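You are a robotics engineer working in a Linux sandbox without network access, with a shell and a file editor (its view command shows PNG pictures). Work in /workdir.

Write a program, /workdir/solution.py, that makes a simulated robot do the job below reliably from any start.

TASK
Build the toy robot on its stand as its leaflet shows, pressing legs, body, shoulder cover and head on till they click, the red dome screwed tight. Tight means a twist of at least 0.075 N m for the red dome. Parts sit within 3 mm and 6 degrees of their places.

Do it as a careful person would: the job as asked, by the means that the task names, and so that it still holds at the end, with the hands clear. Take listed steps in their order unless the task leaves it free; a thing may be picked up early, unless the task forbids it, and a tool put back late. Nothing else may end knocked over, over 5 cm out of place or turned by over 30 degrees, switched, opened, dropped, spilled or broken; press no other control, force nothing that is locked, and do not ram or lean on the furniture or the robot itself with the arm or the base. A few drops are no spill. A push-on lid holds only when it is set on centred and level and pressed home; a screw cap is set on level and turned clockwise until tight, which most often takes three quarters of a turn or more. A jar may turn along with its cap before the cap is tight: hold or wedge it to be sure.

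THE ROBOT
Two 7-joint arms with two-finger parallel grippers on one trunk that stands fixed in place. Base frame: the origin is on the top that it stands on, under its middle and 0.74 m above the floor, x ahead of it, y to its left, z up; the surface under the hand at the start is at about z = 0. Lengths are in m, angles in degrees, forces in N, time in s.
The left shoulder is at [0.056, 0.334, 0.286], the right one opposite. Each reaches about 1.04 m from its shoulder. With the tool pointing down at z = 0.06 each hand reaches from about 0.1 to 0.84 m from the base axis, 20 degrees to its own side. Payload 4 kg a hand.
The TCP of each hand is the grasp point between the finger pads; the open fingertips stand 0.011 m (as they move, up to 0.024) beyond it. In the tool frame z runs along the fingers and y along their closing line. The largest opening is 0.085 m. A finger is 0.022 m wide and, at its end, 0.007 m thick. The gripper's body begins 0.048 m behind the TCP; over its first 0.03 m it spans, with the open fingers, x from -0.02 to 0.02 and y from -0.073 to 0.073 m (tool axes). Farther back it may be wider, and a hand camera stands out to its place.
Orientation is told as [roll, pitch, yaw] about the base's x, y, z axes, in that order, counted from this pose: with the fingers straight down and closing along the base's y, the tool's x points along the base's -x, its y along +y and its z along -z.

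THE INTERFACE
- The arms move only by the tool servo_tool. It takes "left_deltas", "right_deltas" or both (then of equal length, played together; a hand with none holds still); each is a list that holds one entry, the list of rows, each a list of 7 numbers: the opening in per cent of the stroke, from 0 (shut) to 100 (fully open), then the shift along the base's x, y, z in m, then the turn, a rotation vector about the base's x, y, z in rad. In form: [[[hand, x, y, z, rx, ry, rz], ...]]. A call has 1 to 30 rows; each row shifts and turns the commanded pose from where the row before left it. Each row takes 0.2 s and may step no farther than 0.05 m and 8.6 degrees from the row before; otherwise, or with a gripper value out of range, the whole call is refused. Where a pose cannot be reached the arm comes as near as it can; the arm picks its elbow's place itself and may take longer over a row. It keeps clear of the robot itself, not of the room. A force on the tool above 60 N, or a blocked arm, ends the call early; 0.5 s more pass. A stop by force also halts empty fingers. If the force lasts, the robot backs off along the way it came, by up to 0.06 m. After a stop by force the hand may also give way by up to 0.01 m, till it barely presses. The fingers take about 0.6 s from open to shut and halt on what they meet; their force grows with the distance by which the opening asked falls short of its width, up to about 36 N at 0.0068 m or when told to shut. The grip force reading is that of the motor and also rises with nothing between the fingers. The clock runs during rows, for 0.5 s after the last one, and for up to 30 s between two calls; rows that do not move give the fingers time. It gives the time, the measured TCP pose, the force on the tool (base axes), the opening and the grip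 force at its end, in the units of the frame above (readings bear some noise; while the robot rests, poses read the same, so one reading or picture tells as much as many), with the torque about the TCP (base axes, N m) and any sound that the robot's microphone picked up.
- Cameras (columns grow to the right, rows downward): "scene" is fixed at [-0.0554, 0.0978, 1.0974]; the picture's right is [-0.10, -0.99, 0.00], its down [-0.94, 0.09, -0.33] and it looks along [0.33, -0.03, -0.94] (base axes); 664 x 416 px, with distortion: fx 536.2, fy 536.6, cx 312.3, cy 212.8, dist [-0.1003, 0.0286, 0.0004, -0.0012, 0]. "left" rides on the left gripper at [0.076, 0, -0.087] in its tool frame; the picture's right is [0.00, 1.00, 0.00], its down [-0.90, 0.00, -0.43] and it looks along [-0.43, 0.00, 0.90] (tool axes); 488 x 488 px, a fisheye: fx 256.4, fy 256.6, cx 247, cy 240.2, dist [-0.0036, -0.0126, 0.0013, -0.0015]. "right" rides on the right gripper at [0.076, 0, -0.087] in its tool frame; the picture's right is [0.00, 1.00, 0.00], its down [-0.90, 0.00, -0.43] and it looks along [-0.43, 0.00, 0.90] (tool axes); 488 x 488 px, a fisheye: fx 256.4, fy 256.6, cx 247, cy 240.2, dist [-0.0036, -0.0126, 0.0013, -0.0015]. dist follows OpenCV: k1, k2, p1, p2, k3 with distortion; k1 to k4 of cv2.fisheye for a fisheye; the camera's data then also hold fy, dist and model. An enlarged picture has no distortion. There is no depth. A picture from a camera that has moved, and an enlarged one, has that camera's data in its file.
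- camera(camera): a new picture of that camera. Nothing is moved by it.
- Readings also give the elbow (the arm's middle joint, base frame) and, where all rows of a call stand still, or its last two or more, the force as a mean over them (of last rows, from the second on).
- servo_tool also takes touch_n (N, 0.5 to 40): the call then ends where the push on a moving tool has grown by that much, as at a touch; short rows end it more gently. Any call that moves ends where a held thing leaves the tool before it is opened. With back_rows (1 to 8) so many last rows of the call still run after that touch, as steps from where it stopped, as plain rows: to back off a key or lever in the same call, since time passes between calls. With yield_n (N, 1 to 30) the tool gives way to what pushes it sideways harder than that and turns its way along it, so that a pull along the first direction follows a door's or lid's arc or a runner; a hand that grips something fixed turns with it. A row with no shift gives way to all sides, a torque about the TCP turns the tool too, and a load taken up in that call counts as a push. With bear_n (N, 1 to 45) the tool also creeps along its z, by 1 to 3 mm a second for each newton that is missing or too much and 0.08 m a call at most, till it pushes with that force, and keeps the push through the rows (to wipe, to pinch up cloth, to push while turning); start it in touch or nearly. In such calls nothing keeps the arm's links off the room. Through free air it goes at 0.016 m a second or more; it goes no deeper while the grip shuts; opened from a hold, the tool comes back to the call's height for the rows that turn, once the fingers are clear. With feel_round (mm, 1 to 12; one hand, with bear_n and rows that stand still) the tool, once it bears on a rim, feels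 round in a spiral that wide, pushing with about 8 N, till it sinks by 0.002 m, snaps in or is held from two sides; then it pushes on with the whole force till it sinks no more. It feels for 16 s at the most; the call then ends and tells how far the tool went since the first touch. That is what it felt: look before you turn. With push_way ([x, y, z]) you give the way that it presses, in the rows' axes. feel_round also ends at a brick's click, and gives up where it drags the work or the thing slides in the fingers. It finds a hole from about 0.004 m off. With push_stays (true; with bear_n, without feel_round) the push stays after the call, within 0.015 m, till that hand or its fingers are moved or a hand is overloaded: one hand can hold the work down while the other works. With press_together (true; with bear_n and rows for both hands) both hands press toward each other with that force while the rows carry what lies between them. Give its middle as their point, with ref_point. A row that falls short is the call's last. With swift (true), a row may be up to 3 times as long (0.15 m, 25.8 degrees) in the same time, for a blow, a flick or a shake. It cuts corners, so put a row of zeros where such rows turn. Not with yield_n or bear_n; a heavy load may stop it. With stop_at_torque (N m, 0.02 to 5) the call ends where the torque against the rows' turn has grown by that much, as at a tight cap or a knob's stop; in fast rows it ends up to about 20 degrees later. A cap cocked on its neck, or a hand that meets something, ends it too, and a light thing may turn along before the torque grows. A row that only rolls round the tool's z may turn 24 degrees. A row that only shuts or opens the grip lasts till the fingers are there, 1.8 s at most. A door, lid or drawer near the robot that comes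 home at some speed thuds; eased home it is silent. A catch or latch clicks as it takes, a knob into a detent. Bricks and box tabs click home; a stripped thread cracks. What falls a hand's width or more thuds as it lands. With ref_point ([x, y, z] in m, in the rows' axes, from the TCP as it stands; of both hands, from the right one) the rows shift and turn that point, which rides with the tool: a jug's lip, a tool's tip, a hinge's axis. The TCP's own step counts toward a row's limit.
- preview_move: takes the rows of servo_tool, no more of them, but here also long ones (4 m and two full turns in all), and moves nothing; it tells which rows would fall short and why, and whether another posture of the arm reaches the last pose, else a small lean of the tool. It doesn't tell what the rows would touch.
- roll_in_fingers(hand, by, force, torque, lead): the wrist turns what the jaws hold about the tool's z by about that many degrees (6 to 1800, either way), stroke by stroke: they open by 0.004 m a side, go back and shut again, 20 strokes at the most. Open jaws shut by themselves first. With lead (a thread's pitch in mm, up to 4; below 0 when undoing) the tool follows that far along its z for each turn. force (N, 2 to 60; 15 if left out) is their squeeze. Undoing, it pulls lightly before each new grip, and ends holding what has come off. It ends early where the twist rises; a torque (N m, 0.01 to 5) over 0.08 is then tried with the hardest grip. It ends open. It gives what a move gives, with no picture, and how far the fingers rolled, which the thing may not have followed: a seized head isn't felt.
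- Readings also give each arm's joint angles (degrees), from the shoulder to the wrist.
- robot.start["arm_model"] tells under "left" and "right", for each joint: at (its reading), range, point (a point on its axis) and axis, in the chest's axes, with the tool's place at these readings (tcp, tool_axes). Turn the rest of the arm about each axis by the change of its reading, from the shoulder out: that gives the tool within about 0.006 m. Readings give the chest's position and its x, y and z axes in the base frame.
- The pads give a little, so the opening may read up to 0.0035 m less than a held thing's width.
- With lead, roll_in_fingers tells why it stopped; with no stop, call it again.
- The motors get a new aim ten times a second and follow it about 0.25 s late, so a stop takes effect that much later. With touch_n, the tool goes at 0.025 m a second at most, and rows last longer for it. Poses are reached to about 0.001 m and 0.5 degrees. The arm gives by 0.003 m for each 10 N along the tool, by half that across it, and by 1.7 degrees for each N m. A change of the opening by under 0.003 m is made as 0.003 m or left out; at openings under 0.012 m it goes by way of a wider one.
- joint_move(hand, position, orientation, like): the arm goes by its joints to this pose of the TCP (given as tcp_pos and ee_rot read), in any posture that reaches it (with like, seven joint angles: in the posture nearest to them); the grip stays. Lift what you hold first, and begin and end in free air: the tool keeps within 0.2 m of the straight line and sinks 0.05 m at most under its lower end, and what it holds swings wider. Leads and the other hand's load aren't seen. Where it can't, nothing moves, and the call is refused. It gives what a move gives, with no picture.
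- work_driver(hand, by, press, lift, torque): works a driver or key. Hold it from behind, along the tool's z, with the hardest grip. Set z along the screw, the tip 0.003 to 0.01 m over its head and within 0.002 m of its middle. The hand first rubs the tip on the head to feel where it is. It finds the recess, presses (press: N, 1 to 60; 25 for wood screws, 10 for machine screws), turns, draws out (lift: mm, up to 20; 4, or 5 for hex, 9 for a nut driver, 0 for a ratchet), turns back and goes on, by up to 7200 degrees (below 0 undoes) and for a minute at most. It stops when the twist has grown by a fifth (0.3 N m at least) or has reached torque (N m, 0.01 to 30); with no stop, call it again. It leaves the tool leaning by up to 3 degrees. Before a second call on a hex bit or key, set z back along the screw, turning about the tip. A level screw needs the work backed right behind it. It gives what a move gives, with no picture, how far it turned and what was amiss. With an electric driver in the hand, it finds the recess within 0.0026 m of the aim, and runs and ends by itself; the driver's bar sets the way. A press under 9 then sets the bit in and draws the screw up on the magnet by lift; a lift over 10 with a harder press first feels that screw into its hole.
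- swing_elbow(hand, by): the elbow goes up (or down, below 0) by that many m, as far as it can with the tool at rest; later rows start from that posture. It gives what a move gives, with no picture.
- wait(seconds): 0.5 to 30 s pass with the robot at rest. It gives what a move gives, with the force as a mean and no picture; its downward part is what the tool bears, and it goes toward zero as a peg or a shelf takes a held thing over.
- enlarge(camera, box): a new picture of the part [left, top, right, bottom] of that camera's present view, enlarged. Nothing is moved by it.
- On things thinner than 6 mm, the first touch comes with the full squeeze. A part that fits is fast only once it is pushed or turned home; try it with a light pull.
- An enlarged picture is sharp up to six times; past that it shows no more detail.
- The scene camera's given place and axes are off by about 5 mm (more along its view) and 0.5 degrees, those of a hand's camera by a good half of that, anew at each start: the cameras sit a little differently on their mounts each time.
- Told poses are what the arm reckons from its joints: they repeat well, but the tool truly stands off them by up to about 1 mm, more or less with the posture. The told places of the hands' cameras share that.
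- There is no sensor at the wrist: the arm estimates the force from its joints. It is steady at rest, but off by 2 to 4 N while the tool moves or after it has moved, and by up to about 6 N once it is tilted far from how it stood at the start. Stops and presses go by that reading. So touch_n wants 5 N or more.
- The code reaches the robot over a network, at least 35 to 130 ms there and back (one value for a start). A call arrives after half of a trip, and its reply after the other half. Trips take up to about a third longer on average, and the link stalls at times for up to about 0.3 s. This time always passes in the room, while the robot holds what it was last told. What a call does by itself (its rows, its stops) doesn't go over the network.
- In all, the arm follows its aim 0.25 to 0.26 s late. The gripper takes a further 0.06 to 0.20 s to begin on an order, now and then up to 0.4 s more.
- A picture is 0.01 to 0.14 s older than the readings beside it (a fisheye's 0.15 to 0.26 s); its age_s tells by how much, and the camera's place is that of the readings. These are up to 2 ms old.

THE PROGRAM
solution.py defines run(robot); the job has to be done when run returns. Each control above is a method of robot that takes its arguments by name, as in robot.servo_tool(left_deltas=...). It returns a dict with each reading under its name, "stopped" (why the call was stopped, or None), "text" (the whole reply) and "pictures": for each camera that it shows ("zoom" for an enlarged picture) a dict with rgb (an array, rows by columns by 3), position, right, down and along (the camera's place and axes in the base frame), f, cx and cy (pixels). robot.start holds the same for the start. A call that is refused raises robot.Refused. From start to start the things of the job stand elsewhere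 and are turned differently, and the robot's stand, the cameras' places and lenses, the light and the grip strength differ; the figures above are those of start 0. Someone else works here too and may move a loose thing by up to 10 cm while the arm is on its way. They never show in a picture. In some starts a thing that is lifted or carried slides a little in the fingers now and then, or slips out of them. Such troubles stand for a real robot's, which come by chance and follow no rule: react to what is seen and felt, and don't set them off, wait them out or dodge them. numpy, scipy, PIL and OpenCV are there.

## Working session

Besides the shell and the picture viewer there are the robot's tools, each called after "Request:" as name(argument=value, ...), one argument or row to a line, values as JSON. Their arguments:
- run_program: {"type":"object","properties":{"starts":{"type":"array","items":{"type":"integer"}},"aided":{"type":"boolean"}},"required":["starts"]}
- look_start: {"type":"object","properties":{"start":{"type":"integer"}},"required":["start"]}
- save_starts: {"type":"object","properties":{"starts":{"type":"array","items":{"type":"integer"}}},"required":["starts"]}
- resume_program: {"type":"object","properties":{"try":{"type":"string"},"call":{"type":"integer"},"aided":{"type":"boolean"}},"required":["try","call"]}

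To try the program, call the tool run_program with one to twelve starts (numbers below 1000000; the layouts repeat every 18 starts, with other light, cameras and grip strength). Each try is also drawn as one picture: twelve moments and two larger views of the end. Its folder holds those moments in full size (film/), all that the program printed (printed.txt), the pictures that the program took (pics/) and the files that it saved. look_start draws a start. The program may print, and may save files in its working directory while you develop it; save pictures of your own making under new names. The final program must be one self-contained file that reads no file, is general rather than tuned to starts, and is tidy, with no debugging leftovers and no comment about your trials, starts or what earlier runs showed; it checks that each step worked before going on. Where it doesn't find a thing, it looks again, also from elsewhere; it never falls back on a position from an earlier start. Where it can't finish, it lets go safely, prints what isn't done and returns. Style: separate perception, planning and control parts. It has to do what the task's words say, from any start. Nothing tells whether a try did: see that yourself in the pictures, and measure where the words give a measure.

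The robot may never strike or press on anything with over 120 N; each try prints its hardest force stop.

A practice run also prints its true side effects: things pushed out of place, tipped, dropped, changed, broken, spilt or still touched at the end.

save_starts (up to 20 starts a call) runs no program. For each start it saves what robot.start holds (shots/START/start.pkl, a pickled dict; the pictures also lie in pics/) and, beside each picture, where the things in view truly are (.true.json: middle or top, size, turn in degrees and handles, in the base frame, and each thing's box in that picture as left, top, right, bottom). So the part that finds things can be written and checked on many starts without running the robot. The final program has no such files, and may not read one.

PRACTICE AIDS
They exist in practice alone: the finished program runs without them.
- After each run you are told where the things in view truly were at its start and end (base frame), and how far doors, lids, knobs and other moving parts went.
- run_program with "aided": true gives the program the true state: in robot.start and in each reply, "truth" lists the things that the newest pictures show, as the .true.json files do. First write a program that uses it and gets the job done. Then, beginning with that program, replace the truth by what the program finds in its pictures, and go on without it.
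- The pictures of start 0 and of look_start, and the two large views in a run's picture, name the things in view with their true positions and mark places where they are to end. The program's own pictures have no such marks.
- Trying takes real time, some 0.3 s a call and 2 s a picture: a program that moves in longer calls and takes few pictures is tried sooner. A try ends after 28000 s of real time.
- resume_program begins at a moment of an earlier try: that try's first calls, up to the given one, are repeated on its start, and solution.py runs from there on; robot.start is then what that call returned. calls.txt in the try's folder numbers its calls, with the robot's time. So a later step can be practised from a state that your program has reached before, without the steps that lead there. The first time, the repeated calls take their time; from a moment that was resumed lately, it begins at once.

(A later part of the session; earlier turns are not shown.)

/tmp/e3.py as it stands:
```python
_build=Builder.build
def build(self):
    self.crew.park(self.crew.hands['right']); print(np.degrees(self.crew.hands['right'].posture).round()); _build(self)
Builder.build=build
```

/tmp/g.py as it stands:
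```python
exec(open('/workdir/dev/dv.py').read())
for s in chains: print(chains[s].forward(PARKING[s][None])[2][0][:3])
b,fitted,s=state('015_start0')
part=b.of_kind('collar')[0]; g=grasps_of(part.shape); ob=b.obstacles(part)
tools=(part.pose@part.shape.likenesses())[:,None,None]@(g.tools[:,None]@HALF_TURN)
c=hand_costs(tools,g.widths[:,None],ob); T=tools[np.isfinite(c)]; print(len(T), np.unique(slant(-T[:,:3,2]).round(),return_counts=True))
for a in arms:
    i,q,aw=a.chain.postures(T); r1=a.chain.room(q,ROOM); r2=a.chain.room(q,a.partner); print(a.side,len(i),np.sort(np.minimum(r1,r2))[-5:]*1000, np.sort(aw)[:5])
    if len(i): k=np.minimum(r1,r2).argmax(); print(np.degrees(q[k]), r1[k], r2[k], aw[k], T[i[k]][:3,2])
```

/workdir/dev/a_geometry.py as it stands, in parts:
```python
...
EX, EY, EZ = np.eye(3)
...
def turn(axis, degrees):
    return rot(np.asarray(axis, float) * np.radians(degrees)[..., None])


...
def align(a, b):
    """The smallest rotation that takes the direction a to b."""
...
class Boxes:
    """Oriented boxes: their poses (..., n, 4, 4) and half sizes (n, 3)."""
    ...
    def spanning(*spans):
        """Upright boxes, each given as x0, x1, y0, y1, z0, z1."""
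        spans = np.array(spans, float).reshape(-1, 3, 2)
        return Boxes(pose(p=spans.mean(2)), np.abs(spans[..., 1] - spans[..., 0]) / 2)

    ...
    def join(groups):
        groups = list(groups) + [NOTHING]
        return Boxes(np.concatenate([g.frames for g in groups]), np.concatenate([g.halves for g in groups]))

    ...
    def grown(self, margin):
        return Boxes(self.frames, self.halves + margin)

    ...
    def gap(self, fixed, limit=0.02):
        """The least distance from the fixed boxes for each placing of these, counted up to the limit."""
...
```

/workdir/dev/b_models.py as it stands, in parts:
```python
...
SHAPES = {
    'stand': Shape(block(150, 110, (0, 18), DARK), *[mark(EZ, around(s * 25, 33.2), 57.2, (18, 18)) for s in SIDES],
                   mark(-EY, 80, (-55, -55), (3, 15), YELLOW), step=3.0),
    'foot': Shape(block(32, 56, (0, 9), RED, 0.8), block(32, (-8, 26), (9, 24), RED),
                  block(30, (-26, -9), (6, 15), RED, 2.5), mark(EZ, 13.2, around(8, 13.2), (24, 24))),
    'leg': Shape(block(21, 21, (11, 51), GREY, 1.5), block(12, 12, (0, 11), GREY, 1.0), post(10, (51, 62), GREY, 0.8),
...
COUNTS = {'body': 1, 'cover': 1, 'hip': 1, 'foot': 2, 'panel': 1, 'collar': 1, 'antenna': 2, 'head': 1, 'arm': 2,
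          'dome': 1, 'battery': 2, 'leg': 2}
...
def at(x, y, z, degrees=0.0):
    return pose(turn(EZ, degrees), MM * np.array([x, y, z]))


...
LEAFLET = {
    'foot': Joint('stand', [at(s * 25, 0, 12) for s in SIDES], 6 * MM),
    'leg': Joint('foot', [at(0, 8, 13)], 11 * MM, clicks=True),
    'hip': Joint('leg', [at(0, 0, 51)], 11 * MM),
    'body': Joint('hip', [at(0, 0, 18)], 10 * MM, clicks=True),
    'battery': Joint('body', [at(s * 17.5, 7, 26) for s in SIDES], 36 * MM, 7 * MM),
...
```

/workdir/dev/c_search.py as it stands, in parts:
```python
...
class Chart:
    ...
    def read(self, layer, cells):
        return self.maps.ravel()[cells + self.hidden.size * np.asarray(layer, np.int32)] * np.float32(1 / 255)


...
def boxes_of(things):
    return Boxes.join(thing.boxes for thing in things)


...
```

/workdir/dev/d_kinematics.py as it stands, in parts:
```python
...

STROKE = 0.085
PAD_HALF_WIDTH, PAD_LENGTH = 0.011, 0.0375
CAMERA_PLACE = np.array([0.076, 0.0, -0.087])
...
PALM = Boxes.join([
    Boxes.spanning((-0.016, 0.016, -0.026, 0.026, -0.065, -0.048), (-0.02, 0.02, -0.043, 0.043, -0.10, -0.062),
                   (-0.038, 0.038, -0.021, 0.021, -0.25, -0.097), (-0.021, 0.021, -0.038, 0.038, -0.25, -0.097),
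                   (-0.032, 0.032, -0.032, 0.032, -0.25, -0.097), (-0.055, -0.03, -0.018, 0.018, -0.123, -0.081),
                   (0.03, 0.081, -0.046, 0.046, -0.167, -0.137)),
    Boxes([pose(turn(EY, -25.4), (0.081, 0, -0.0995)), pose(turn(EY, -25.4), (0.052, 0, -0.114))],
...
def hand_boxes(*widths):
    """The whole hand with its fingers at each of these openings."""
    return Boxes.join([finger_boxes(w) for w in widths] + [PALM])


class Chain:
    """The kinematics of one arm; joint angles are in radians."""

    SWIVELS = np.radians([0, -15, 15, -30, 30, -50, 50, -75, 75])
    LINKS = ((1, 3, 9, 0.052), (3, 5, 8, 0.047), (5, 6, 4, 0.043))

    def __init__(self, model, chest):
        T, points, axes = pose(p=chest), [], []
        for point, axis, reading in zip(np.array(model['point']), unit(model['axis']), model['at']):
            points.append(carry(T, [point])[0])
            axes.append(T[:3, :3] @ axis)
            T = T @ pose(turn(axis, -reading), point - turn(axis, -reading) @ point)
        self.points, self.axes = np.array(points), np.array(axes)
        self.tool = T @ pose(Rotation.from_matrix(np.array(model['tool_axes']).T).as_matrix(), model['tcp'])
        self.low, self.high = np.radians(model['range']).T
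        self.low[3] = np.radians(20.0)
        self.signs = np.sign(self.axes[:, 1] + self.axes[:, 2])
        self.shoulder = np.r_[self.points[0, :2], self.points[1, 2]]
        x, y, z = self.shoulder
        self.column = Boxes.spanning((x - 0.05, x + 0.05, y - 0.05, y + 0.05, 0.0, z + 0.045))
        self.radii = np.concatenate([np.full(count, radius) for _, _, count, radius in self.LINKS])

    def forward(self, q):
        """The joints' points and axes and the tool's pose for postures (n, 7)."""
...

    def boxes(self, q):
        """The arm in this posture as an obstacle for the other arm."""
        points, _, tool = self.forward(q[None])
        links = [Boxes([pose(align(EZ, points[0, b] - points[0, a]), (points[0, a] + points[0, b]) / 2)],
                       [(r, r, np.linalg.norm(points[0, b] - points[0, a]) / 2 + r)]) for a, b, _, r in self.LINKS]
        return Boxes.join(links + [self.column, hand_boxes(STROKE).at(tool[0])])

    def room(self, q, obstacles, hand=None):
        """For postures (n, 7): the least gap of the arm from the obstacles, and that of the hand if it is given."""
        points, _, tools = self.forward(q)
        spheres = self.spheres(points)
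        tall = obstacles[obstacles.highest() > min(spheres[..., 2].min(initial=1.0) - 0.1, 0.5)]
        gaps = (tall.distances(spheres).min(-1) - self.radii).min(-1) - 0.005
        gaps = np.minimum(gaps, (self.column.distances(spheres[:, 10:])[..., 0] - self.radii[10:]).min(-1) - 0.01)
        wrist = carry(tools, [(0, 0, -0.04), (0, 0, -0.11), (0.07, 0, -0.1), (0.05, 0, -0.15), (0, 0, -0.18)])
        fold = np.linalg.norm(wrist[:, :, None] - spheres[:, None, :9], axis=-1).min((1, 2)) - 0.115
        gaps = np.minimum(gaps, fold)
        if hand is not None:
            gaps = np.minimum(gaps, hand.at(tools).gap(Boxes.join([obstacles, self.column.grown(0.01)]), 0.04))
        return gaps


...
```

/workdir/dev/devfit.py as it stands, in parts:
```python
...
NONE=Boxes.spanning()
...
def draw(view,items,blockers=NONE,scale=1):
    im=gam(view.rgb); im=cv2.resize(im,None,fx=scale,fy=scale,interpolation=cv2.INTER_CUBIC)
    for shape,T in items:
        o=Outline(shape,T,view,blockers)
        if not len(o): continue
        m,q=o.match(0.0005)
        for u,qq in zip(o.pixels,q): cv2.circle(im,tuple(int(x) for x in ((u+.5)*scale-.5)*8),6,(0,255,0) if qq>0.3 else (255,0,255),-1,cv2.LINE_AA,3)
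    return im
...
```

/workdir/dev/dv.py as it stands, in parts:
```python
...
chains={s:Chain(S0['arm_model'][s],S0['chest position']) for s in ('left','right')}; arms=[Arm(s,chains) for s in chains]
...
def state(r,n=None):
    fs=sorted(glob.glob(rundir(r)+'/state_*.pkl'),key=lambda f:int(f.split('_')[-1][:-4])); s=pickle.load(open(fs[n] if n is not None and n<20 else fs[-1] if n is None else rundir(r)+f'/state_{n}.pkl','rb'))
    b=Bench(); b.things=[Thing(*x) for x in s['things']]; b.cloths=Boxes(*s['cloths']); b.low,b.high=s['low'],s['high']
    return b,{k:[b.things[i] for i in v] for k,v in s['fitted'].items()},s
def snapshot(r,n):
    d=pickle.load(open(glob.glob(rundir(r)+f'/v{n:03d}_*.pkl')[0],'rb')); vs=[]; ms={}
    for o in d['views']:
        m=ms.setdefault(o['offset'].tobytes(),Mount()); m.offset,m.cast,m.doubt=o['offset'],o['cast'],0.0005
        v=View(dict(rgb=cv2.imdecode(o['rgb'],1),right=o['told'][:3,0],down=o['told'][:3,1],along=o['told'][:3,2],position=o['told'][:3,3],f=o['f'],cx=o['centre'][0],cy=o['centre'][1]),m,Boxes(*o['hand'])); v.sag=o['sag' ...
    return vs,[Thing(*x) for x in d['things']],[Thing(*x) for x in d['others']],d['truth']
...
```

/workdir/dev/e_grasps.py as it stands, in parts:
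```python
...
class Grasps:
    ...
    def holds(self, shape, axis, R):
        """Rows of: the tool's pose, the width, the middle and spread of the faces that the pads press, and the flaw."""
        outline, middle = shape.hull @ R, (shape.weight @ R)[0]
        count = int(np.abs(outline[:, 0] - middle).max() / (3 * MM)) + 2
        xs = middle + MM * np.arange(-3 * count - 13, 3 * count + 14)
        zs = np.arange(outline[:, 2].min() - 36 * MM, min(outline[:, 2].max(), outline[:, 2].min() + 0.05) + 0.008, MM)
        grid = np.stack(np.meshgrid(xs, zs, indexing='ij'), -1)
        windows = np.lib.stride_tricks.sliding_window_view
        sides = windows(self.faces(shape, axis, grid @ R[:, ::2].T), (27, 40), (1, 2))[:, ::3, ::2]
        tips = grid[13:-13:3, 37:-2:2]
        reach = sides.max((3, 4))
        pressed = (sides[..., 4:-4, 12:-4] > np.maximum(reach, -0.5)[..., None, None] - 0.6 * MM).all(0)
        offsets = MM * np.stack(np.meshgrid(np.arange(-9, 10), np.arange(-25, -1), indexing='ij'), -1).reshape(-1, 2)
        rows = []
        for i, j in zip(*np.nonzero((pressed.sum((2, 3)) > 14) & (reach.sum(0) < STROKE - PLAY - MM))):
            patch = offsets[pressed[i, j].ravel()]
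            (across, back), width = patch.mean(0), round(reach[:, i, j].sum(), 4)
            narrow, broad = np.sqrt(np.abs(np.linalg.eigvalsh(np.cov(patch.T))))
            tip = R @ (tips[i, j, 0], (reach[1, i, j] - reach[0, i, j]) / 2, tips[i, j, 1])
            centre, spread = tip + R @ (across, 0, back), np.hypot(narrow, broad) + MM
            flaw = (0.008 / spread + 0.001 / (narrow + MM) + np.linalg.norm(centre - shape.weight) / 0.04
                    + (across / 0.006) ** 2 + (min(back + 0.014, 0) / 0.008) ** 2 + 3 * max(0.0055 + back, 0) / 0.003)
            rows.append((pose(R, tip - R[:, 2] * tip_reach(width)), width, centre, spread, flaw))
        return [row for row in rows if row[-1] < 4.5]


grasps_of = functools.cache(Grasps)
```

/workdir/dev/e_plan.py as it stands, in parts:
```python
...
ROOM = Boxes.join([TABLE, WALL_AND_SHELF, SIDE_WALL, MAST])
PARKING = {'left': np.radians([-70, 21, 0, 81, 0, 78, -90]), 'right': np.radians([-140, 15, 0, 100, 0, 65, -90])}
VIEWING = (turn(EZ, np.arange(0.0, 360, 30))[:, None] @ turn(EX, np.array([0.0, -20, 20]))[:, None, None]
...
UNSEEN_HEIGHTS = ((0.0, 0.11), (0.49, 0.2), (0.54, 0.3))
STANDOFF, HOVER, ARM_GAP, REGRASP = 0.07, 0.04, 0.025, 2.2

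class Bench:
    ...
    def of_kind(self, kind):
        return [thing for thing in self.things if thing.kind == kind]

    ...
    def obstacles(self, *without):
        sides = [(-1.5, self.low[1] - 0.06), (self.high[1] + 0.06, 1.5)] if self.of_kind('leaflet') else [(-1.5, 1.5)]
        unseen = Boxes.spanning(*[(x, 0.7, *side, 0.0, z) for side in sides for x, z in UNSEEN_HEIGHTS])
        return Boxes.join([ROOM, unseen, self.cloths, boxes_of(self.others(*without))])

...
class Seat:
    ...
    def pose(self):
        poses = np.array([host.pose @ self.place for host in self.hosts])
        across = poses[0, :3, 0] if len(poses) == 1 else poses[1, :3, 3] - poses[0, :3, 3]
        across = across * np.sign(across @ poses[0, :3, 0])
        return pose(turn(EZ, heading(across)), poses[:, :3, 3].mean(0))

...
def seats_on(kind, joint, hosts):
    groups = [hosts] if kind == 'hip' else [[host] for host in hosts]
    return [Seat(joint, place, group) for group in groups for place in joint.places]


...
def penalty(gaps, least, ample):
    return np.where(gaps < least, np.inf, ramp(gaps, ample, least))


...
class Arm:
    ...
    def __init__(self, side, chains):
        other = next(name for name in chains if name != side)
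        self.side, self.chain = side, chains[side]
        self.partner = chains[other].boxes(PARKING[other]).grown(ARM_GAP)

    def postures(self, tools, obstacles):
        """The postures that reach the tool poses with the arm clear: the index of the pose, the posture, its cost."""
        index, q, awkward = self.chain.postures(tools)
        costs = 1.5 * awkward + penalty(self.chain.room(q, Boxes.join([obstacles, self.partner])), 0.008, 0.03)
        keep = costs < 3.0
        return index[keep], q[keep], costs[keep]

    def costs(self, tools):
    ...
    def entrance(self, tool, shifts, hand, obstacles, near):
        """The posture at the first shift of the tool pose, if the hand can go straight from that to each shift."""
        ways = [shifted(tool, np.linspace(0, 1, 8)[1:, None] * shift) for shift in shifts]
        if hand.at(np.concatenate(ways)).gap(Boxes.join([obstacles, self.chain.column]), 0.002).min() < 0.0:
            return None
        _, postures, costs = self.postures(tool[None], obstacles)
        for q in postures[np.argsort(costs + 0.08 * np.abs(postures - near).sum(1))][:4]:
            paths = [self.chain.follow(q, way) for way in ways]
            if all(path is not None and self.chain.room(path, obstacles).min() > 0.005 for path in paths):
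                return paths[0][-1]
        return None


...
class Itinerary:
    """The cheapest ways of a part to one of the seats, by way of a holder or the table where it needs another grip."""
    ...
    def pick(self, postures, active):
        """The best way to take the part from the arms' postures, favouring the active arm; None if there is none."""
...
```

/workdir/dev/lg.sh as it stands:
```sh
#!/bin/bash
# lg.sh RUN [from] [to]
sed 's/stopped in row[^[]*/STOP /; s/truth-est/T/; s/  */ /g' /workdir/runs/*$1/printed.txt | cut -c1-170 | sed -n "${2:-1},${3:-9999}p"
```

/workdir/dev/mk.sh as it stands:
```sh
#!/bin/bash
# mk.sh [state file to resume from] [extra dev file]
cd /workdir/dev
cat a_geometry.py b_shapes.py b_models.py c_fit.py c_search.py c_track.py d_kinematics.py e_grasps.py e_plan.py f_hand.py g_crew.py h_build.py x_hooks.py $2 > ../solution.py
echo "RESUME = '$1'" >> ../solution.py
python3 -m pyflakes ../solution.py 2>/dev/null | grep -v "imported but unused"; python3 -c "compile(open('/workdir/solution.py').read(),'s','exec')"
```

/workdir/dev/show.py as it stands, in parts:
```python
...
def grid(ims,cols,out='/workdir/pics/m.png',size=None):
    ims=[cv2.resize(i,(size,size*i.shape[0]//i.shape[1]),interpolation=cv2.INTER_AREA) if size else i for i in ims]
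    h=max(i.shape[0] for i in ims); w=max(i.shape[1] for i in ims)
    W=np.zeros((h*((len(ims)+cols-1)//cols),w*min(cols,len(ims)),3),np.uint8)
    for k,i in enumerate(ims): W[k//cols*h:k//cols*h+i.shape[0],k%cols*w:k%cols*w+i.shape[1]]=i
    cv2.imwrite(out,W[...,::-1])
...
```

```bash
cd /workdir/dev; python3 - <<'E'
p='d_kinematics.py'; s=open(p).read()
s=s.replace('''class Chain:''','''def rod(a, b, radius):
    """An eight-sided rod from a to b."""
    frames = pose(align(EZ, b - a) @ turn(EZ, np.arange(0.0, 180, 45)), (a + b) / 2)
    return Boxes(frames, [(radius, 0.414 * radius, np.linalg.norm(b - a) / 2 + 0.85 * radius)] * 4)


class Chain:''')
s=s.replace('''        x, y, z = self.shoulder
        self.column = Boxes.spanning((x - 0.05, x + 0.05, y - 0.05, y + 0.05, 0.0, z + 0.045))
''','''        self.column = rod(self.shoulder * (1 - EZ), self.shoulder, 0.052)
''')
a=s.index("    def boxes(self, q):"); b=s.index("    def room(")
s=s[:a]+'''    def boxes(self, q):
        """The arm in this posture as an obstacle for the other arm, with the gap that the robot keeps between them."""
        points, _, tool = self.forward(q[None])
        links = [rod(points[0, a], points[0, b], 0.047 + ARM_GAP) for a, b, _, _ in self.LINKS]
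        return Boxes.join(links + [rod(self.shoulder * (1 - EZ), self.shoulder, 0.047 + ARM_GAP),
                                   hand_boxes(STROKE).grown(ARM_GAP).at(tool[0])])

'''+s[b:]
s=s.replace("STROKE = 0.085\n","STROKE, ARM_GAP = 0.085, 0.025\n")
open(p,'w').write(s)
p='e_plan.py'; s=open(p).read()
s=s.replace(".grown(ARM_GAP)","").replace("STANDOFF, HOVER, ARM_GAP, REGRASP = 0.07, 0.04, 0.025, 2.2","STANDOFF, HOVER, REGRASP = 0.07, 0.04, 2.2")
open(p,'w').write(s)
p='g_crew.py'; s=open(p).read()
s=s.replace(".grown(ARM_GAP)","")
open(p,'w').write(s)
E
sed -i 's/row\[-1\] < 4.5\]/row[-1] < 7.0]/' e_grasps.py
cat >> /tmp/g.py <<'E'
for k in COUNTS:
    t0=time.time(); g=grasps_of(SHAPES[k]); print(k,len(g.flaws),(g.flaws<4.5).sum(),g.flaws.min().round(1),round(time.time()-t0,1),end=' | ')
E
python3 /tmp/g.py | sed 's/np.float64//g' | tail -n +7
```

```text
728 (array([ 1., 14., 15., 16., 29., 30., 31., 44., 45., 46., 59., 60.]), array([392,  62,  60,  62,  32,  32,  28,  16,  14,  14,   8,   8]))
left 10944 [97.74 97.74 97.74 97.74 97.74] [0. 0. 0. 0. 0.]
[ 32.95  82.63 -77.01  74.17  53.82  61.02  55.17] 0.10317743612569409 0.09773850893572279 1.3089969389957472 [-0.45 -0.22 -0.86]
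right 738 [103.87 103.87 103.87 103.87 103.87] [0.   0.   0.26 0.26 0.26]
[  2.94  61.21 -61.03 133.87  54.67  64.3  -52.07] 0.10386925558680017 0.10994761025606042 1.4047591081034705 [-0.27 -0.41 -0.87]
body 2565 2036 1.0 2.3 | cover 5014 4218 1.0 2.1 | hip 4870 3858 1.1 1.4 | foot 5408 4474 1.0 1.6 | panel 4549 3627 1.1 1.3 | collar 597 350 1.9 0.0 | antenna 755 547 1.6 0.1 | head 7510 6496 1.0 2.2 | arm 2750 1946 1.2 1.5 | dome 574 385 2.0 0.1 | battery 1305 1003 1.3 0.2 | leg 926 766 1.0 0.3 | 
```

Request:
resume_program(
  try="015_start0",
  call=1170,
  aided=true,
)

```text
start 0: the program ran to its end; ended at 1651 s after 9 calls; force stops 0; side effects: none; picture: runs/020_start0/film.png
truly, at the start (base frame, m): robot stand middle [0.259, 0.104, 0.009], turned -91.0 degrees; robot foot middle [0.194, 0.225, 0.018], turned -91.0 degrees; robot foot middle [0.305, 0.355, 0.021], turned 111.0 degrees; robot hip block middle [0.389, 0.227, 0.023], turned -87.0 degrees; green battery middle [0.464, 0.215, 0.025], turned -154.0 degrees; green battery middle [0.212, 0.322, 0.034], turned 119.0 degrees; robot chest panel middle [0.251, 0.517, 0.009], turned -172.0 degrees; robot arm middle [0.33, -0.204, 0.02], turned -85.0 degrees; robot arm middle [0.433, -0.328, 0.013], turned 111.0 degrees; robot collar middle [0.187, -0.258, 0.005], turned -131.0 degrees; robot antenna middle [0.418, -0.087, 0.037], turned -87.0 degrees; robot antenna middle [0.387, -0.159, 0.037], turned -87.0 degrees; robot leg middle [0.287, 0.299, 0.02], turned 11.0 degrees; robot leg middle [0.335, 0.5, 0.012], turned 62.0 degrees; robot body middle [0.453, 0.392, 0.03], turned -108.0 degrees; robot shoulder cover middle [0.189, -0.034, 0.025], turned -88.0 degrees
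truly, at the end (base frame, m): robot stand middle [0.259, 0.104, 0.009], turned -91.0 degrees; robot foot middle [0.26, 0.129, 0.024], turned -91.0 degrees; robot foot middle [0.259, 0.078, 0.024], turned -91.0 degrees; robot hip block middle [0.268, 0.103, 0.09], turned -92.0 degrees; robot chest panel middle [0.233, 0.104, 0.129], turned -92.0 degrees; robot arm middle [0.266, 0.049, 0.117], turned -92.0 degrees; robot arm middle [0.27, 0.157, 0.117], turned 88.0 degrees; robot collar middle [0.187, -0.258, 0.005], turned -131.0 degrees; robot antenna middle [0.418, -0.087, 0.037], turned -87.0 degrees; robot antenna middle [0.386, -0.159, 0.037], turned -87.0 degrees; robot leg middle [0.268, 0.129, 0.056], turned -1.0 degrees; robot leg middle [0.267, 0.078, 0.056], turned -2.0 degrees; robot body middle [0.265, 0.103, 0.129], turned -92.0 degrees; robot shoulder cover middle [0.268, 0.103, 0.177], turned -92.0 degrees; robot head middle [0.447, 0.065, 0.024], turned 84.0 degrees; red dome middle [0.271, -0.292, 0.021], turned -95.0 degrees
[  57.   16.  122.  114.  -14.   76. -110.]
[1171 1639s] ===== collar cpu 0
[1179 1651s] examine collar 137 2 [0.44 1.26 0.1 ] [-36.52 176.18   1.43] share 0.61 truth-est [-0.06 -0.29 -0.28] tilt 0 yaw -131.0
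Not finished: the collar cannot be gripped
```

```bash
cd /workdir/dev; ./mk.sh /workdir/runs/015_start0/state_1170.pkl /tmp/e3.py
```

```text
(no output)
```

Request:
resume_program(
  try="015_start0",
  call=1170,
  aided=true,
)

```text
start 0: the program ran to its end; ended at 1638 s after 0 calls; force stops 0; side effects: none; picture: runs/021_start0/film.png
truly, at the start (base frame, m): robot stand middle [0.259, 0.104, 0.009], turned -91.0 degrees; robot foot middle [0.194, 0.225, 0.018], turned -91.0 degrees; robot foot middle [0.305, 0.355, 0.021], turned 111.0 degrees; robot hip block middle [0.389, 0.227, 0.023], turned -87.0 degrees; green battery middle [0.464, 0.215, 0.025], turned -154.0 degrees; green battery middle [0.212, 0.322, 0.034], turned 119.0 degrees; robot chest panel middle [0.251, 0.517, 0.009], turned -172.0 degrees; robot arm middle [0.33, -0.204, 0.02], turned -85.0 degrees; robot arm middle [0.433, -0.328, 0.013], turned 111.0 degrees; robot collar middle [0.187, -0.258, 0.005], turned -131.0 degrees; robot antenna middle [0.418, -0.087, 0.037], turned -87.0 degrees; robot antenna middle [0.387, -0.159, 0.037], turned -87.0 degrees; robot leg middle [0.287, 0.299, 0.02], turned 11.0 degrees; robot leg middle [0.335, 0.5, 0.012], turned 62.0 degrees; robot body middle [0.453, 0.392, 0.03], turned -108.0 degrees; robot shoulder cover middle [0.189, -0.034, 0.025], turned -88.0 degrees
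truly, at the end (base frame, m): robot stand middle [0.259, 0.104, 0.009], turned -91.0 degrees; robot foot middle [0.26, 0.129, 0.024], turned -91.0 degrees; robot foot middle [0.259, 0.078, 0.024], turned -91.0 degrees; robot hip block middle [0.268, 0.103, 0.09], turned -92.0 degrees; robot chest panel middle [0.233, 0.104, 0.129], turned -92.0 degrees; robot arm middle [0.266, 0.049, 0.117], turned -92.0 degrees; robot arm middle [0.27, 0.157, 0.117], turned 88.0 degrees; robot collar middle [0.187, -0.258, 0.005], turned -131.0 degrees; robot antenna middle [0.418, -0.087, 0.037], turned -87.0 degrees; robot antenna middle [0.386, -0.159, 0.037], turned -87.0 degrees; robot leg middle [0.268, 0.129, 0.056], turned -1.0 degrees; robot leg middle [0.267, 0.078, 0.056], turned -2.0 degrees; robot body middle [0.265, 0.103, 0.129], turned -92.0 degrees; robot shoulder cover middle [0.268, 0.103, 0.177], turned -92.0 degrees; robot head middle [0.447, 0.065, 0.024], turned 84.0 degrees; red dome middle [0.271, -0.292, 0.021], turned -95.0 degrees
Not finished: the right arm finds no way out
```

```bash
cd /workdir/dev; sed -i "s/np.radians(\[-140, 15, 0, 100, 0, 65, -90\])/np.radians([-45, 8, 0, 108, 0, 64, -45])/" e_plan.py; cat > /tmp/g.py <<'E'
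exec(open('/workdir/dev/dv.py').read())
b,fitted,s=state('015_start0')
for s in chains: print(chains[s].forward(PARKING[s][None])[2][0][:3], chains[s].room(PARKING[s][None], b.obstacles(), hand_boxes(STROKE)))
E
python3 /tmp/g.py;  ./mk.sh /workdir/runs/015_start0/state_1170.pkl /tmp/e3.py
```

```text
[[-0.94  0.34  0.    0.22]
 [ 0.34  0.94  0.    0.76]
 [ 0.    0.   -1.    0.3 ]] [0.04]
[[ 0.   -1.   -0.    0.3 ]
 [-1.   -0.    0.   -0.57]
 [-0.    0.   -1.    0.26]] [-0.]
```

Request:
resume_program(
  try="015_start0",
  call=1170,
  aided=true,
)

```text
start 0: the program ran to its end; ended at 1690 s after 30 calls; force stops 0; side effects: none; picture: runs/022_start0/film.png
truly, at the start (base frame, m): robot stand middle [0.259, 0.104, 0.009], turned -91.0 degrees; robot foot middle [0.194, 0.225, 0.018], turned -91.0 degrees; robot foot middle [0.305, 0.355, 0.021], turned 111.0 degrees; robot hip block middle [0.389, 0.227, 0.023], turned -87.0 degrees; green battery middle [0.464, 0.215, 0.025], turned -154.0 degrees; green battery middle [0.212, 0.322, 0.034], turned 119.0 degrees; robot chest panel middle [0.251, 0.517, 0.009], turned -172.0 degrees; robot arm middle [0.33, -0.204, 0.02], turned -85.0 degrees; robot arm middle [0.433, -0.328, 0.013], turned 111.0 degrees; robot collar middle [0.187, -0.258, 0.005], turned -131.0 degrees; robot antenna middle [0.418, -0.087, 0.037], turned -87.0 degrees; robot antenna middle [0.387, -0.159, 0.037], turned -87.0 degrees; robot leg middle [0.287, 0.299, 0.02], turned 11.0 degrees; robot leg middle [0.335, 0.5, 0.012], turned 62.0 degrees; robot body middle [0.453, 0.392, 0.03], turned -108.0 degrees; robot shoulder cover middle [0.189, -0.034, 0.025], turned -88.0 degrees
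truly, at the end (base frame, m): robot stand middle [0.259, 0.104, 0.009], turned -91.0 degrees; robot foot middle [0.26, 0.129, 0.024], turned -91.0 degrees; robot foot middle [0.259, 0.078, 0.024], turned -91.0 degrees; robot hip block middle [0.268, 0.103, 0.09], turned -92.0 degrees; robot chest panel middle [0.233, 0.104, 0.129], turned -92.0 degrees; robot arm middle [0.266, 0.049, 0.117], turned -92.0 degrees; robot arm middle [0.27, 0.157, 0.117], turned 88.0 degrees; robot collar middle [0.187, -0.258, 0.005], turned -131.0 degrees; robot antenna middle [0.418, -0.087, 0.037], turned -87.0 degrees; robot antenna middle [0.386, -0.159, 0.037], turned -87.0 degrees; robot body middle [0.265, 0.103, 0.129], turned -92.0 degrees; robot shoulder cover middle [0.268, 0.103, 0.177], turned -92.0 degrees; robot head middle [0.447, 0.065, 0.024], turned 84.0 degrees; red dome middle [0.271, -0.292, 0.021], turned -95.0 degrees; robot head parts board middle [0.337, -0.162, 0.045], turned -87.0 degrees; red t-shirt middle [0.453, -0.441, 0.032], its own corners (two of the hem, then the upper outer ends) [[0.374, -0.445, 0.001], [0.446, -0.437, 0.001], [0.502, -0.539, 0.001], [0.398, -0.365, 0.001]], the middle of its top edge [0.537, -0.464, 0.005], 20% lying open
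[-43.   8.   2. 108.  -0.  64. -45.]
[1172 1645s] ===== collar cpu 1
[1180 1661s] examine collar 137 2 [0.25 1.27 0.29] [-58.11 169.26   3.07] share 0.60 truth-est [ 0.13 -0.3  -0.47] tilt 0 yaw -131.0
[1180 1661s] REFUSED [ 81.  39.  -1. 106.  26.  18.  45.] [78. 51. -0. 66.  1. 64. 62.] [ 0.19 -0.26  0.1 ] it found no way there; nothing moved
[1181 1667s] trace [ 0.13 -0.12 -0.62] [-1.  0. -2. -0.  2.  0. -1.]
[1182 1669s] trace [ 0.33 -0.11  0.08] [-1.  0. -2.  0.  4.  0. -4.]
[1183 1671s] trace [-0.11  0.21  0.29] [-3.  0. -5.  0.  5.  0. -4.]
[1184 1673s] trace [-0.31  0.38 -0.13] [-4.  0. -6.  0.  6.  1. -5.]
[1185 1674s] trace [-0.27  0.1  -0.54] [-4.  1. -8. -1.  8.  2. -5.]
[1186 1676s] trace [ 1.22  0.44 -0.5 ] [ -5.   0. -10.   0.   9.   0.  -6.]
[1187 1677s] trace [10.8   7.09 -9.17] [ -5.  -1. -10.   6.  13.  -6.  -8.]
[1187 1677s] REFUSED [ 73.  50. -10.  72.  14.  57.  53.] [78. 51. -0. 66.  1. 64. 62.] [ 0.19 -0.26  0.1 ] it found no way there; nothing moved
[1188 1679s] trace [ 3.17  1.32 -2.14] [-2. -1. -4.  2.  5. -3. -3.]
[1189 1680s] trace [ 8.37  4.71 -6.4 ] [-3. -1. -8.  5. 10. -5. -7.]
[1190 1682s] REFUSED [81. 27.  2. 69.  9. 74. 44.] [78. 51. -0. 66.  1. 64. 62.] [ 0.19 -0.26  0.1 ] it found no way there; nothing moved
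[1191 1683s] trace [-0.49 -0.37 -1.28] [-1.  0. -2.  0.  1. -0. -1.]
[1192 1685s] trace [ 2.31  5.27 27.3 ] [-1. -3. -3.  0.  3.  1. -3.]
[1194 1687s] REFUSED [77. 33.  0. 58.  3. 70. 57.] [78. 51. -0. 66.  1. 64. 62.] [ 0.19 -0.26  0.1 ] it found no way there; nothing moved
[1195 1689s] trace [-0.61 -0.06  1.63] [-1. -0. -2.  1.  2. -1. -1.]
[1196 1690s] trace [ 16.44 -28.04 120.99] [ -1. -10.  -2.  -3.   3.   3.  -4.]
Not finished: there is no way to the collar
```

```bash
cd /workdir/dev; sed -i "s/np.radians(\[-45, 8, 0, 108, 0, 64, -45\])/np.radians([-42, 8, 0, 108, 0, 64, 48])/" e_plan.py; python3 - <<'E'
p='e_plan.py'; s=open(p).read()
s=s.replace('''        costs = 1.5 * awkward + penalty(self.chain.room(q, Boxes.join([obstacles, self.partner])), 0.008, 0.03)
        keep = costs < 3.0
''','''        costs = 1.5 * awkward + penalty(self.chain.room(q, Boxes.join([obstacles, self.partner])), 0.008, 0.03)
        costs += penalty(PALM.at(tools).gap(Boxes.join([self.partner, self.chain.column.grown(0.015)])), 0.005, 0.02)[index]
        keep = costs < 3.0
''')
s=s.replace("gap(Boxes.join([obstacles, self.chain.column]), 0.002)","gap(Boxes.join([obstacles, self.partner, self.chain.column]), 0.002)")
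open(p,'w').write(s)
E
cat >> /tmp/g.py <<'E'
part=b.of_kind('collar')[0]
seats=seats_on('collar',LEAFLET['collar'],fitted['cover'])
it=Itinerary(b,arms,part,seats,REGRASP); post=PARKING
pk=it.pick(post,'left'); print(pk.arm.side,np.degrees(pk.posture).round(), it.grasps.widths[pk.grasp], pk.hold[:3,2], pk.hold[:3,3]*1000, (pk.pose@pk.hold)[:3,0])
E
python3 /tmp/g.py;  ./mk.sh /workdir/runs/015_start0/state_1170.pkl /tmp/e3.py
```

```text
[[-0.94  0.34  0.    0.22]
 [ 0.34  0.94  0.    0.76]
 [ 0.    0.   -1.    0.3 ]] [0.04]
[[ 0.99  0.1  -0.    0.31]
 [ 0.1  -0.99  0.   -0.56]
 [-0.   -0.   -1.    0.26]] [0.04]
left [ 77.  51.  -0.  66.  -0.  64. -75.] 0.036 [0. 0. 1.] [  0.     0.   -16.07] [ 1.   -0.03 -0.01]
```

Request:
resume_program(
  try="015_start0",
  call=1170,
  aided=true,
)

```text
start 0: the program ran to its end; ended at 2260 s after 385 calls; force stops 0; side effects: bot aerial0 is still touched; picture: runs/023_start0/film.png
truly, at the start (base frame, m): robot stand middle [0.259, 0.104, 0.009], turned -91.0 degrees; robot foot middle [0.194, 0.225, 0.018], turned -91.0 degrees; robot foot middle [0.305, 0.355, 0.021], turned 111.0 degrees; robot hip block middle [0.389, 0.227, 0.023], turned -87.0 degrees; green battery middle [0.464, 0.215, 0.025], turned -154.0 degrees; green battery middle [0.212, 0.322, 0.034], turned 119.0 degrees; robot chest panel middle [0.251, 0.517, 0.009], turned -172.0 degrees; robot arm middle [0.33, -0.204, 0.02], turned -85.0 degrees; robot arm middle [0.433, -0.328, 0.013], turned 111.0 degrees; robot collar middle [0.187, -0.258, 0.005], turned -131.0 degrees; robot antenna middle [0.418, -0.087, 0.037], turned -87.0 degrees; robot antenna middle [0.387, -0.159, 0.037], turned -87.0 degrees; robot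 leg middle [0.287, 0.299, 0.02], turned 11.0 degrees; robot leg middle [0.335, 0.5, 0.012], turned 62.0 degrees; robot body middle [0.453, 0.392, 0.03], turned -108.0 degrees; robot shoulder cover middle [0.189, -0.034, 0.025], turned -88.0 degrees
truly, at the end (base frame, m): robot stand middle [0.259, 0.104, 0.009], turned -91.0 degrees; robot foot middle [0.26, 0.129, 0.024], turned -91.0 degrees; robot foot middle [0.258, 0.079, 0.024], turned -91.0 degrees; robot hip block middle [0.267, 0.104, 0.09], turned -94.0 degrees; robot chest panel middle [0.232, 0.107, 0.129], turned -94.0 degrees; robot arm middle [0.263, 0.05, 0.117], turned -94.0 degrees; robot arm middle [0.271, 0.158, 0.117], turned 86.0 degrees; robot collar middle [0.267, 0.105, 0.181], turned 41.0 degrees; robot antenna middle [0.269, 0.124, 0.252], turned 86.0 degrees; robot antenna middle [0.265, 0.085, 0.241], turned -46.0 degrees; robot leg middle [0.266, 0.079, 0.056], turned -2.0 degrees; robot body middle [0.264, 0.104, 0.129], turned -94.0 degrees; robot shoulder cover middle [0.267, 0.104, 0.177], turned -94.0 degrees; robot head middle [0.267, 0.105, 0.21], turned -96.0 degrees; red dome middle [0.267, 0.106, 0.239], turned 97.0 degrees; red t-shirt middle [0.453, -0.441, 0.032], its own corners (two of the hem, then the upper outer ends) [[0.374, -0.445, 0.001], [0.446, -0.437, 0.001], [0.502, -0.539, 0.001], [0.398, -0.365, 0.001]], the middle of its top edge [0.537, -0.464, 0.005], 20% lying open
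hold antenna 172 [-0.63 -0.46 -0.41] [ 0.46 -0.45  0.  ] share 0.47 truth-est [-0.37 -0.19 -0.23] tilt 1 yaw -87.0
[1472 2175s] placing head [268.58 125.53 218.18] drop 0 tilt 0
[1482 2183s] hold antenna 173 [-0.55  0.77 -0.32] [-0.03 -0.28 -0.  ] share 0.51 truth-est [-0.68 -0.56 -0.63] tilt 1 yaw 86.0
[1482 2183s] host head 174 2 [-0.07  0.23  0.37] [ 0.38 -0.05  0.24] share 0.70 truth-est [-0.13 -0.32 -1.32] tilt 2 yaw -96.0
[1487 2187s] hold antenna 175 [ 0. -0.  0.] [ 0.02 -0.35 -0.  ] share 0.47 truth-est [-0.51 -0.81 -0.73] tilt 2 yaw 87.0
[1487 2187s] host head 176 1 [ 0.04 -0.02 -0.04] [ 0.19 -0.01  0.01] share 0.71 truth-est [-0.16 -0.3  -1.28] tilt 2 yaw -96.0
[1491 2192s] probe 0 0 True [-0.03  1.06  7.49] entry 10.0 sight [ 0.41  0.16 -0.9 ] [ 2.1 -0.6  1.7]
[1495 2196s] probe 0.8 0 True [ 1.07 -0.34  7.49] entry 10.0 sight [ 0.41  0.16 -0.9 ] [ 2.5 -0.7  2.3]
[1499 2200s] probe -0.8 0 True [ 0.27 -0.04  7.49] entry 10.0 sight [ 0.41  0.16 -0.9 ] [ 2.  -1.   1.1]
[1503 2205s] probe 0.4 0.7 True [0.57 0.06 7.59] entry 10.0 sight [ 0.41  0.16 -0.9 ] [ 1.4 -1.3  0.6]
[1507 2209s] probe -0.4 -0.7 True [ 0.27 -0.64  7.59] entry 10.0 sight [ 0.41  0.16 -0.9 ] [ 1.3 -0.5  1.4]
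[1511 2213s] probe -0.4 0.7 True [-0.03  0.06  7.39] entry 10.0 sight [ 0.41  0.16 -0.9 ] [1.3 0.2 0.6]
[1515 2218s] probe 0.4 -0.7 True [ 1.47 -1.14  7.39] entry 10.0 sight [ 0.41  0.16 -0.9 ] [ 2.5 -0.8  1.4]
[1519 2222s] probe 1.6 0 True [1.67 0.06 7.29] entry 10.0 sight [ 0.41  0.16 -0.9 ] [ 2.2 -1.   1.5]
[1523 2226s] probe -1.6 0 True [-1.23 -0.44  7.29] entry 10.0 sight [ 0.41  0.16 -0.9 ] [ 1.8 -2.7  0.8]
[1527 2230s] probe 1.2 0.7 True [1.07 0.76 7.59] entry 10.0 sight [ 0.41  0.16 -0.9 ] [ 1.7 -2.4  0.3]
[1531 2234s] probe -1.2 -0.7 True [-0.73 -1.24  7.39] entry 10.0 sight [ 0.41  0.16 -0.9 ] [ 1.1 -0.9  0.3]
[1535 2239s] probe -1.2 0.7 True [-0.33 -0.14  7.39] entry 10.0 sight [ 0.41  0.16 -0.9 ] [ 0.7  0.8 -0.2]
[1539 2243s] probe 1.2 -0.7 True [ 1.57 -0.04  7.39] entry 10.0 sight [ 0.41  0.16 -0.9 ] [ 1.7 -0.6  1.9]
[1543 2247s] probe 2.4 0 True [2.37 0.76 7.39] entry 10.0 sight [ 0.41  0.16 -0.9 ] [ 1.2 -1.5  0.5]
[1547 2251s] probe -2.4 0 True [-2.03 -0.94  7.39] entry 10.0 sight [ 0.41  0.16 -0.9 ] [ 0.7 -1.1  1.5]
[1551 2256s] probe 0 1.4 True [-0.33  0.96  7.29] entry 10.0 sight [ 0.41  0.16 -0.9 ] [ 0.3 -1.8  0.5]
[1555 2260s] probe 0 -1.4 True [ 0.97 -1.24  7.29] entry 10.0 sight [ 0.41  0.16 -0.9 ] [ 1.5 -2.4  0.7]
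Not finished: the antenna does not go in
```

```bash
cd /workdir/dev; ./lg.sh 023_start0 1 75 | grep -v "examine\|hold \|host " | cut -c1-330; grep screw ../runs/023_start0/printed.txt | cut -c1-600; ls ../runs/023_start0/state*
```

```text
[-40. 8. 2. 108. -0. 64. 48.]
[1172 1648s] ===== collar cpu 1
[1192 1685s] take collar 138 3 [ 0.64 -0.25 0.79] [-0.59 0.35 0.05] share 0.66 T [-0.66 -0.06 -1.32] tilt 0 yaw -131.0 left tilt 1 w 36
[1197 1692s] gripped 0.0352 0.036 35.7
[1201 1707s] placing cover [268.42 103.55 176.98] drop 7 tilt 0
[1220 1725s] probe 0 0 False [-0.1 -0.02 5.1 ] entry 22.0 sight [ 0.52 0.25 -0.82] [1.7 1. 1. ]
[1232 1736s] seated collar 144 3 [0.41 0.86 0.64] [ 0.17 0.22 -0.44] share 0.71 T [-0.08 -0.44 -1.54] tilt 0 yaw 44.0
[1232 1736s] ===== head cpu 7
[1256 1779s] search head 0 [0.45 0.07 0.02] 0.6910686896172573
[1275 1809s] take head 147 3 [-0.01 0.29 0.88] [ 0.07 -0.12 0.11] share 0.70 T [ 0.51 -0.08 -0.9 ] tilt 0 yaw 84.0 right tilt 1 w 56
[1280 1816s] gripped 0.056 0.056 35.5
[1285 1832s] placing cover [267.66 103.57 186.91] drop 0 tilt 0
[1304 1849s] probe 0 0 True [-0.36 -0.04 8.03] entry 12.0 sight [-0.56 0. -0.83] [-0.6 1.8 2.3]
[1305 1852s] SOUND ['heard: snap'] snap
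[1305 1852s] press None [ 0.34 1.06 -0.77] [-0.7 -4.2 29. ]
[1317 1863s] seated head 153 3 [0.16 0.17 0.34] [ 0.05 -0.2 0.19] share 0.69 T [-0.55 0.24 -0.93] tilt 0 yaw -91.0
[1317 1863s] ===== dome cpu 17
[1342 1912s] take dome 155 3 [0.9 0.13 0.53] [-0.08 -2.07 -0.11] share 0.61 T [-0.47 0.37 -1.08] tilt 0 yaw -95.0 left tilt 4 w 22
[1347 1918s] gripped 0.0221 0.022 36.3
[1351 1932s] placing head [268.39 102.59 226.34] drop 0 tilt 5
[1370 1949s] probe 0 0 True [ 0.33 -0.81 3.65] entry 8.5 sight [ 0.57 0.28 -0.78] [ 0.6 -0.4 0.5]
[1371 2008s] screw [-3.27 0.29 2.75] ['t: 2007.9', 'fingers rolled: 780.0', 'strokes: 5']
[1372 2045s] STOPPED the twist at the wrist rose to the torque asked for
[1372 2045s] screw [-4.77 -0.61 3.05] ['t: 2045.1', 'fingers rolled: 277.0', 'strokes: 4', 'stopped: the twist at the wrist rose to the torque asked for']
[1384 2056s] seated dome 161 3 [-2.5 0.01 1.03] [-2.55 -1.08 0.12] share 0.69 T [ 0.02 -0.7 -1.13] tilt 2 yaw 96.0
[1384 2056s] ===== antenna cpu 21
[1403 2080s] take antenna 163 3 [ 1.09 1.42 -0.4 ] [ 1.68 -1.44 -0.01] share 0.57 T [-0.2 -0.31 0.39] tilt 0 yaw -87.0 left tilt 9 w 12
[1408 2086s] gripped 0.012 0.012 35.4
[1412 2092s] placing head [266.98 82.06 216.77] drop 0 tilt 10
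[1431 2110s] probe 0 0 False [ 0.14 0.6 -2.48] entry 10.0 sight [ 0.07 0.57 -0.82] [2.3 1.1 3.9]
[1443 2120s] seated antenna 169 3 [-0.47 -1.02 -2.3 ] [ 1.9 -1.37 -0.13] share 0.57 T [ 0.01 -0.42 -0.9 ] tilt 2 yaw -47.0
[1443 2120s] ===== antenna cpu 26
[1462 2153s] take antenna 171 3 [ 1.13 -0.65 1.04] [-0.89 -1.32 0.02] share 0.61 T [ 0.03 -0.48 -0.67] tilt 0 yaw -87.0 left tilt 2 w 12
[1467 2159s] gripped 0.0115 0.012 36.1
[1472 2175s] placing head [268.58 125.53 218.18] drop 0 tilt 0
[1491 2192s] probe 0 0 True [-0.03 1.06 7.49] entry 10.0 sight [ 0.41 0.16 -0.9 ] [ 2.1 -0.6 1.7]
[1495 2196s] probe 0.8 0 True [ 1.07 -0.34 7.49] entry 10.0 sight [ 0.41 0.16 -0.9 ] [ 2.5 -0.7 2.3]
[1499 2200s] probe -0.8 0 True [ 0.27 -0.04 7.49] entry 10.0 sight [ 0.41 0.16 -0.9 ] [ 2. -1. 1.1]
[1503 2205s] probe 0.4 0.7 True [0.57 0.06 7.59] entry 10.0 sight [ 0.41 0.16 -0.9 ] [ 1.4 -1.3 0.6]
[1507 2209s] probe -0.4 -0.7 True [ 0.27 -0.64 7.59] entry 10.0 sight [ 0.41 0.16 -0.9 ] [ 1.3 -0.5 1.4]
[1511 2213s] probe -0.4 0.7 True [-0.03 0.06 7.39] entry 10.0 sight [ 0.41 0.16 -0.9 ] [1.3 0.2 0.6]
[1515 2218s] probe 0.4 -0.7 True [ 1.47 -1.14 7.39] entry 10.0 sight [ 0.41 0.16 -0.9 ] [ 2.5 -0.8 1.4]
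[1519 2222s] probe 1.6 0 True [1.67 0.06 7.29] entry 10.0 sight [ 0.41 0.16 -0.9 ] [ 2.2 -1. 1.5]
[1523 2226s] probe -1.6 0 True [-1.23 -0.44 7.29] entry 10.0 sight [ 0.41 0.16 -0.9 ] [ 1.8 -2.7 0.8]
[1371 2008s] screw [-3.27  0.29  2.75] ['t: 2007.9', 'fingers rolled: 780.0', 'strokes: 5']
[1372 2045s] screw [-4.77 -0.61  3.05] ['t: 2045.1', 'fingers rolled: 277.0', 'strokes: 4', 'stopped: the twist at the wrist rose to the torque asked for']
../runs/023_start0/state_1172.pkl
../runs/023_start0/state_1232.pkl
../runs/023_start0/state_1317.pkl
../runs/023_start0/state_1384.pkl
../runs/023_start0/state_1443.pkl
```

```bash
cd /workdir/dev; cat > /tmp/g.py <<'E'
exec(open('/workdir/dev/dv.py').read())
ims=[]
for n in (175,174,171,161):
    vs,ts,os_,tr=snapshot('023_start0',n)
    if n==175: print([x for x in tr if 'dome' in x['name'] or 'antenna' in x['name']][-2:])
    for v in vs[:2]:
        im=draw(v,[(t.shape,t.pose) for t in ts],boxes_of(os_))
        if n==175:
            hs=snapshot('023_start0',176); im=draw(v,[(t.shape,t.pose) for t in ts+hs[1]],NONE); ims.append(cv2.resize(im[60:304,122:366],(500,500),interpolation=cv2.INTER_CUBIC))
        ims.append(cv2.resize(im,(500,500)))
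grid(ims[:6],3)
E
python3 /tmp/g.py
```

```text
[{'name': 'robot antenna', 'centre': [0.263, 0.081, 0.24], 'size': [0.012, 0.012, 0.052], 'yaw': -47.0, 'tilt': 2, 'foot_top_z': [0.214, 0.266]}, {'name': 'red dome', 'centre': [0.266, 0.103, 0.239], 'size': [0.023, 0.023, 0.024], 'yaw': 97.0, 'tilt': 2, 'foot_top_z': [0.226, 0.252]}]
```

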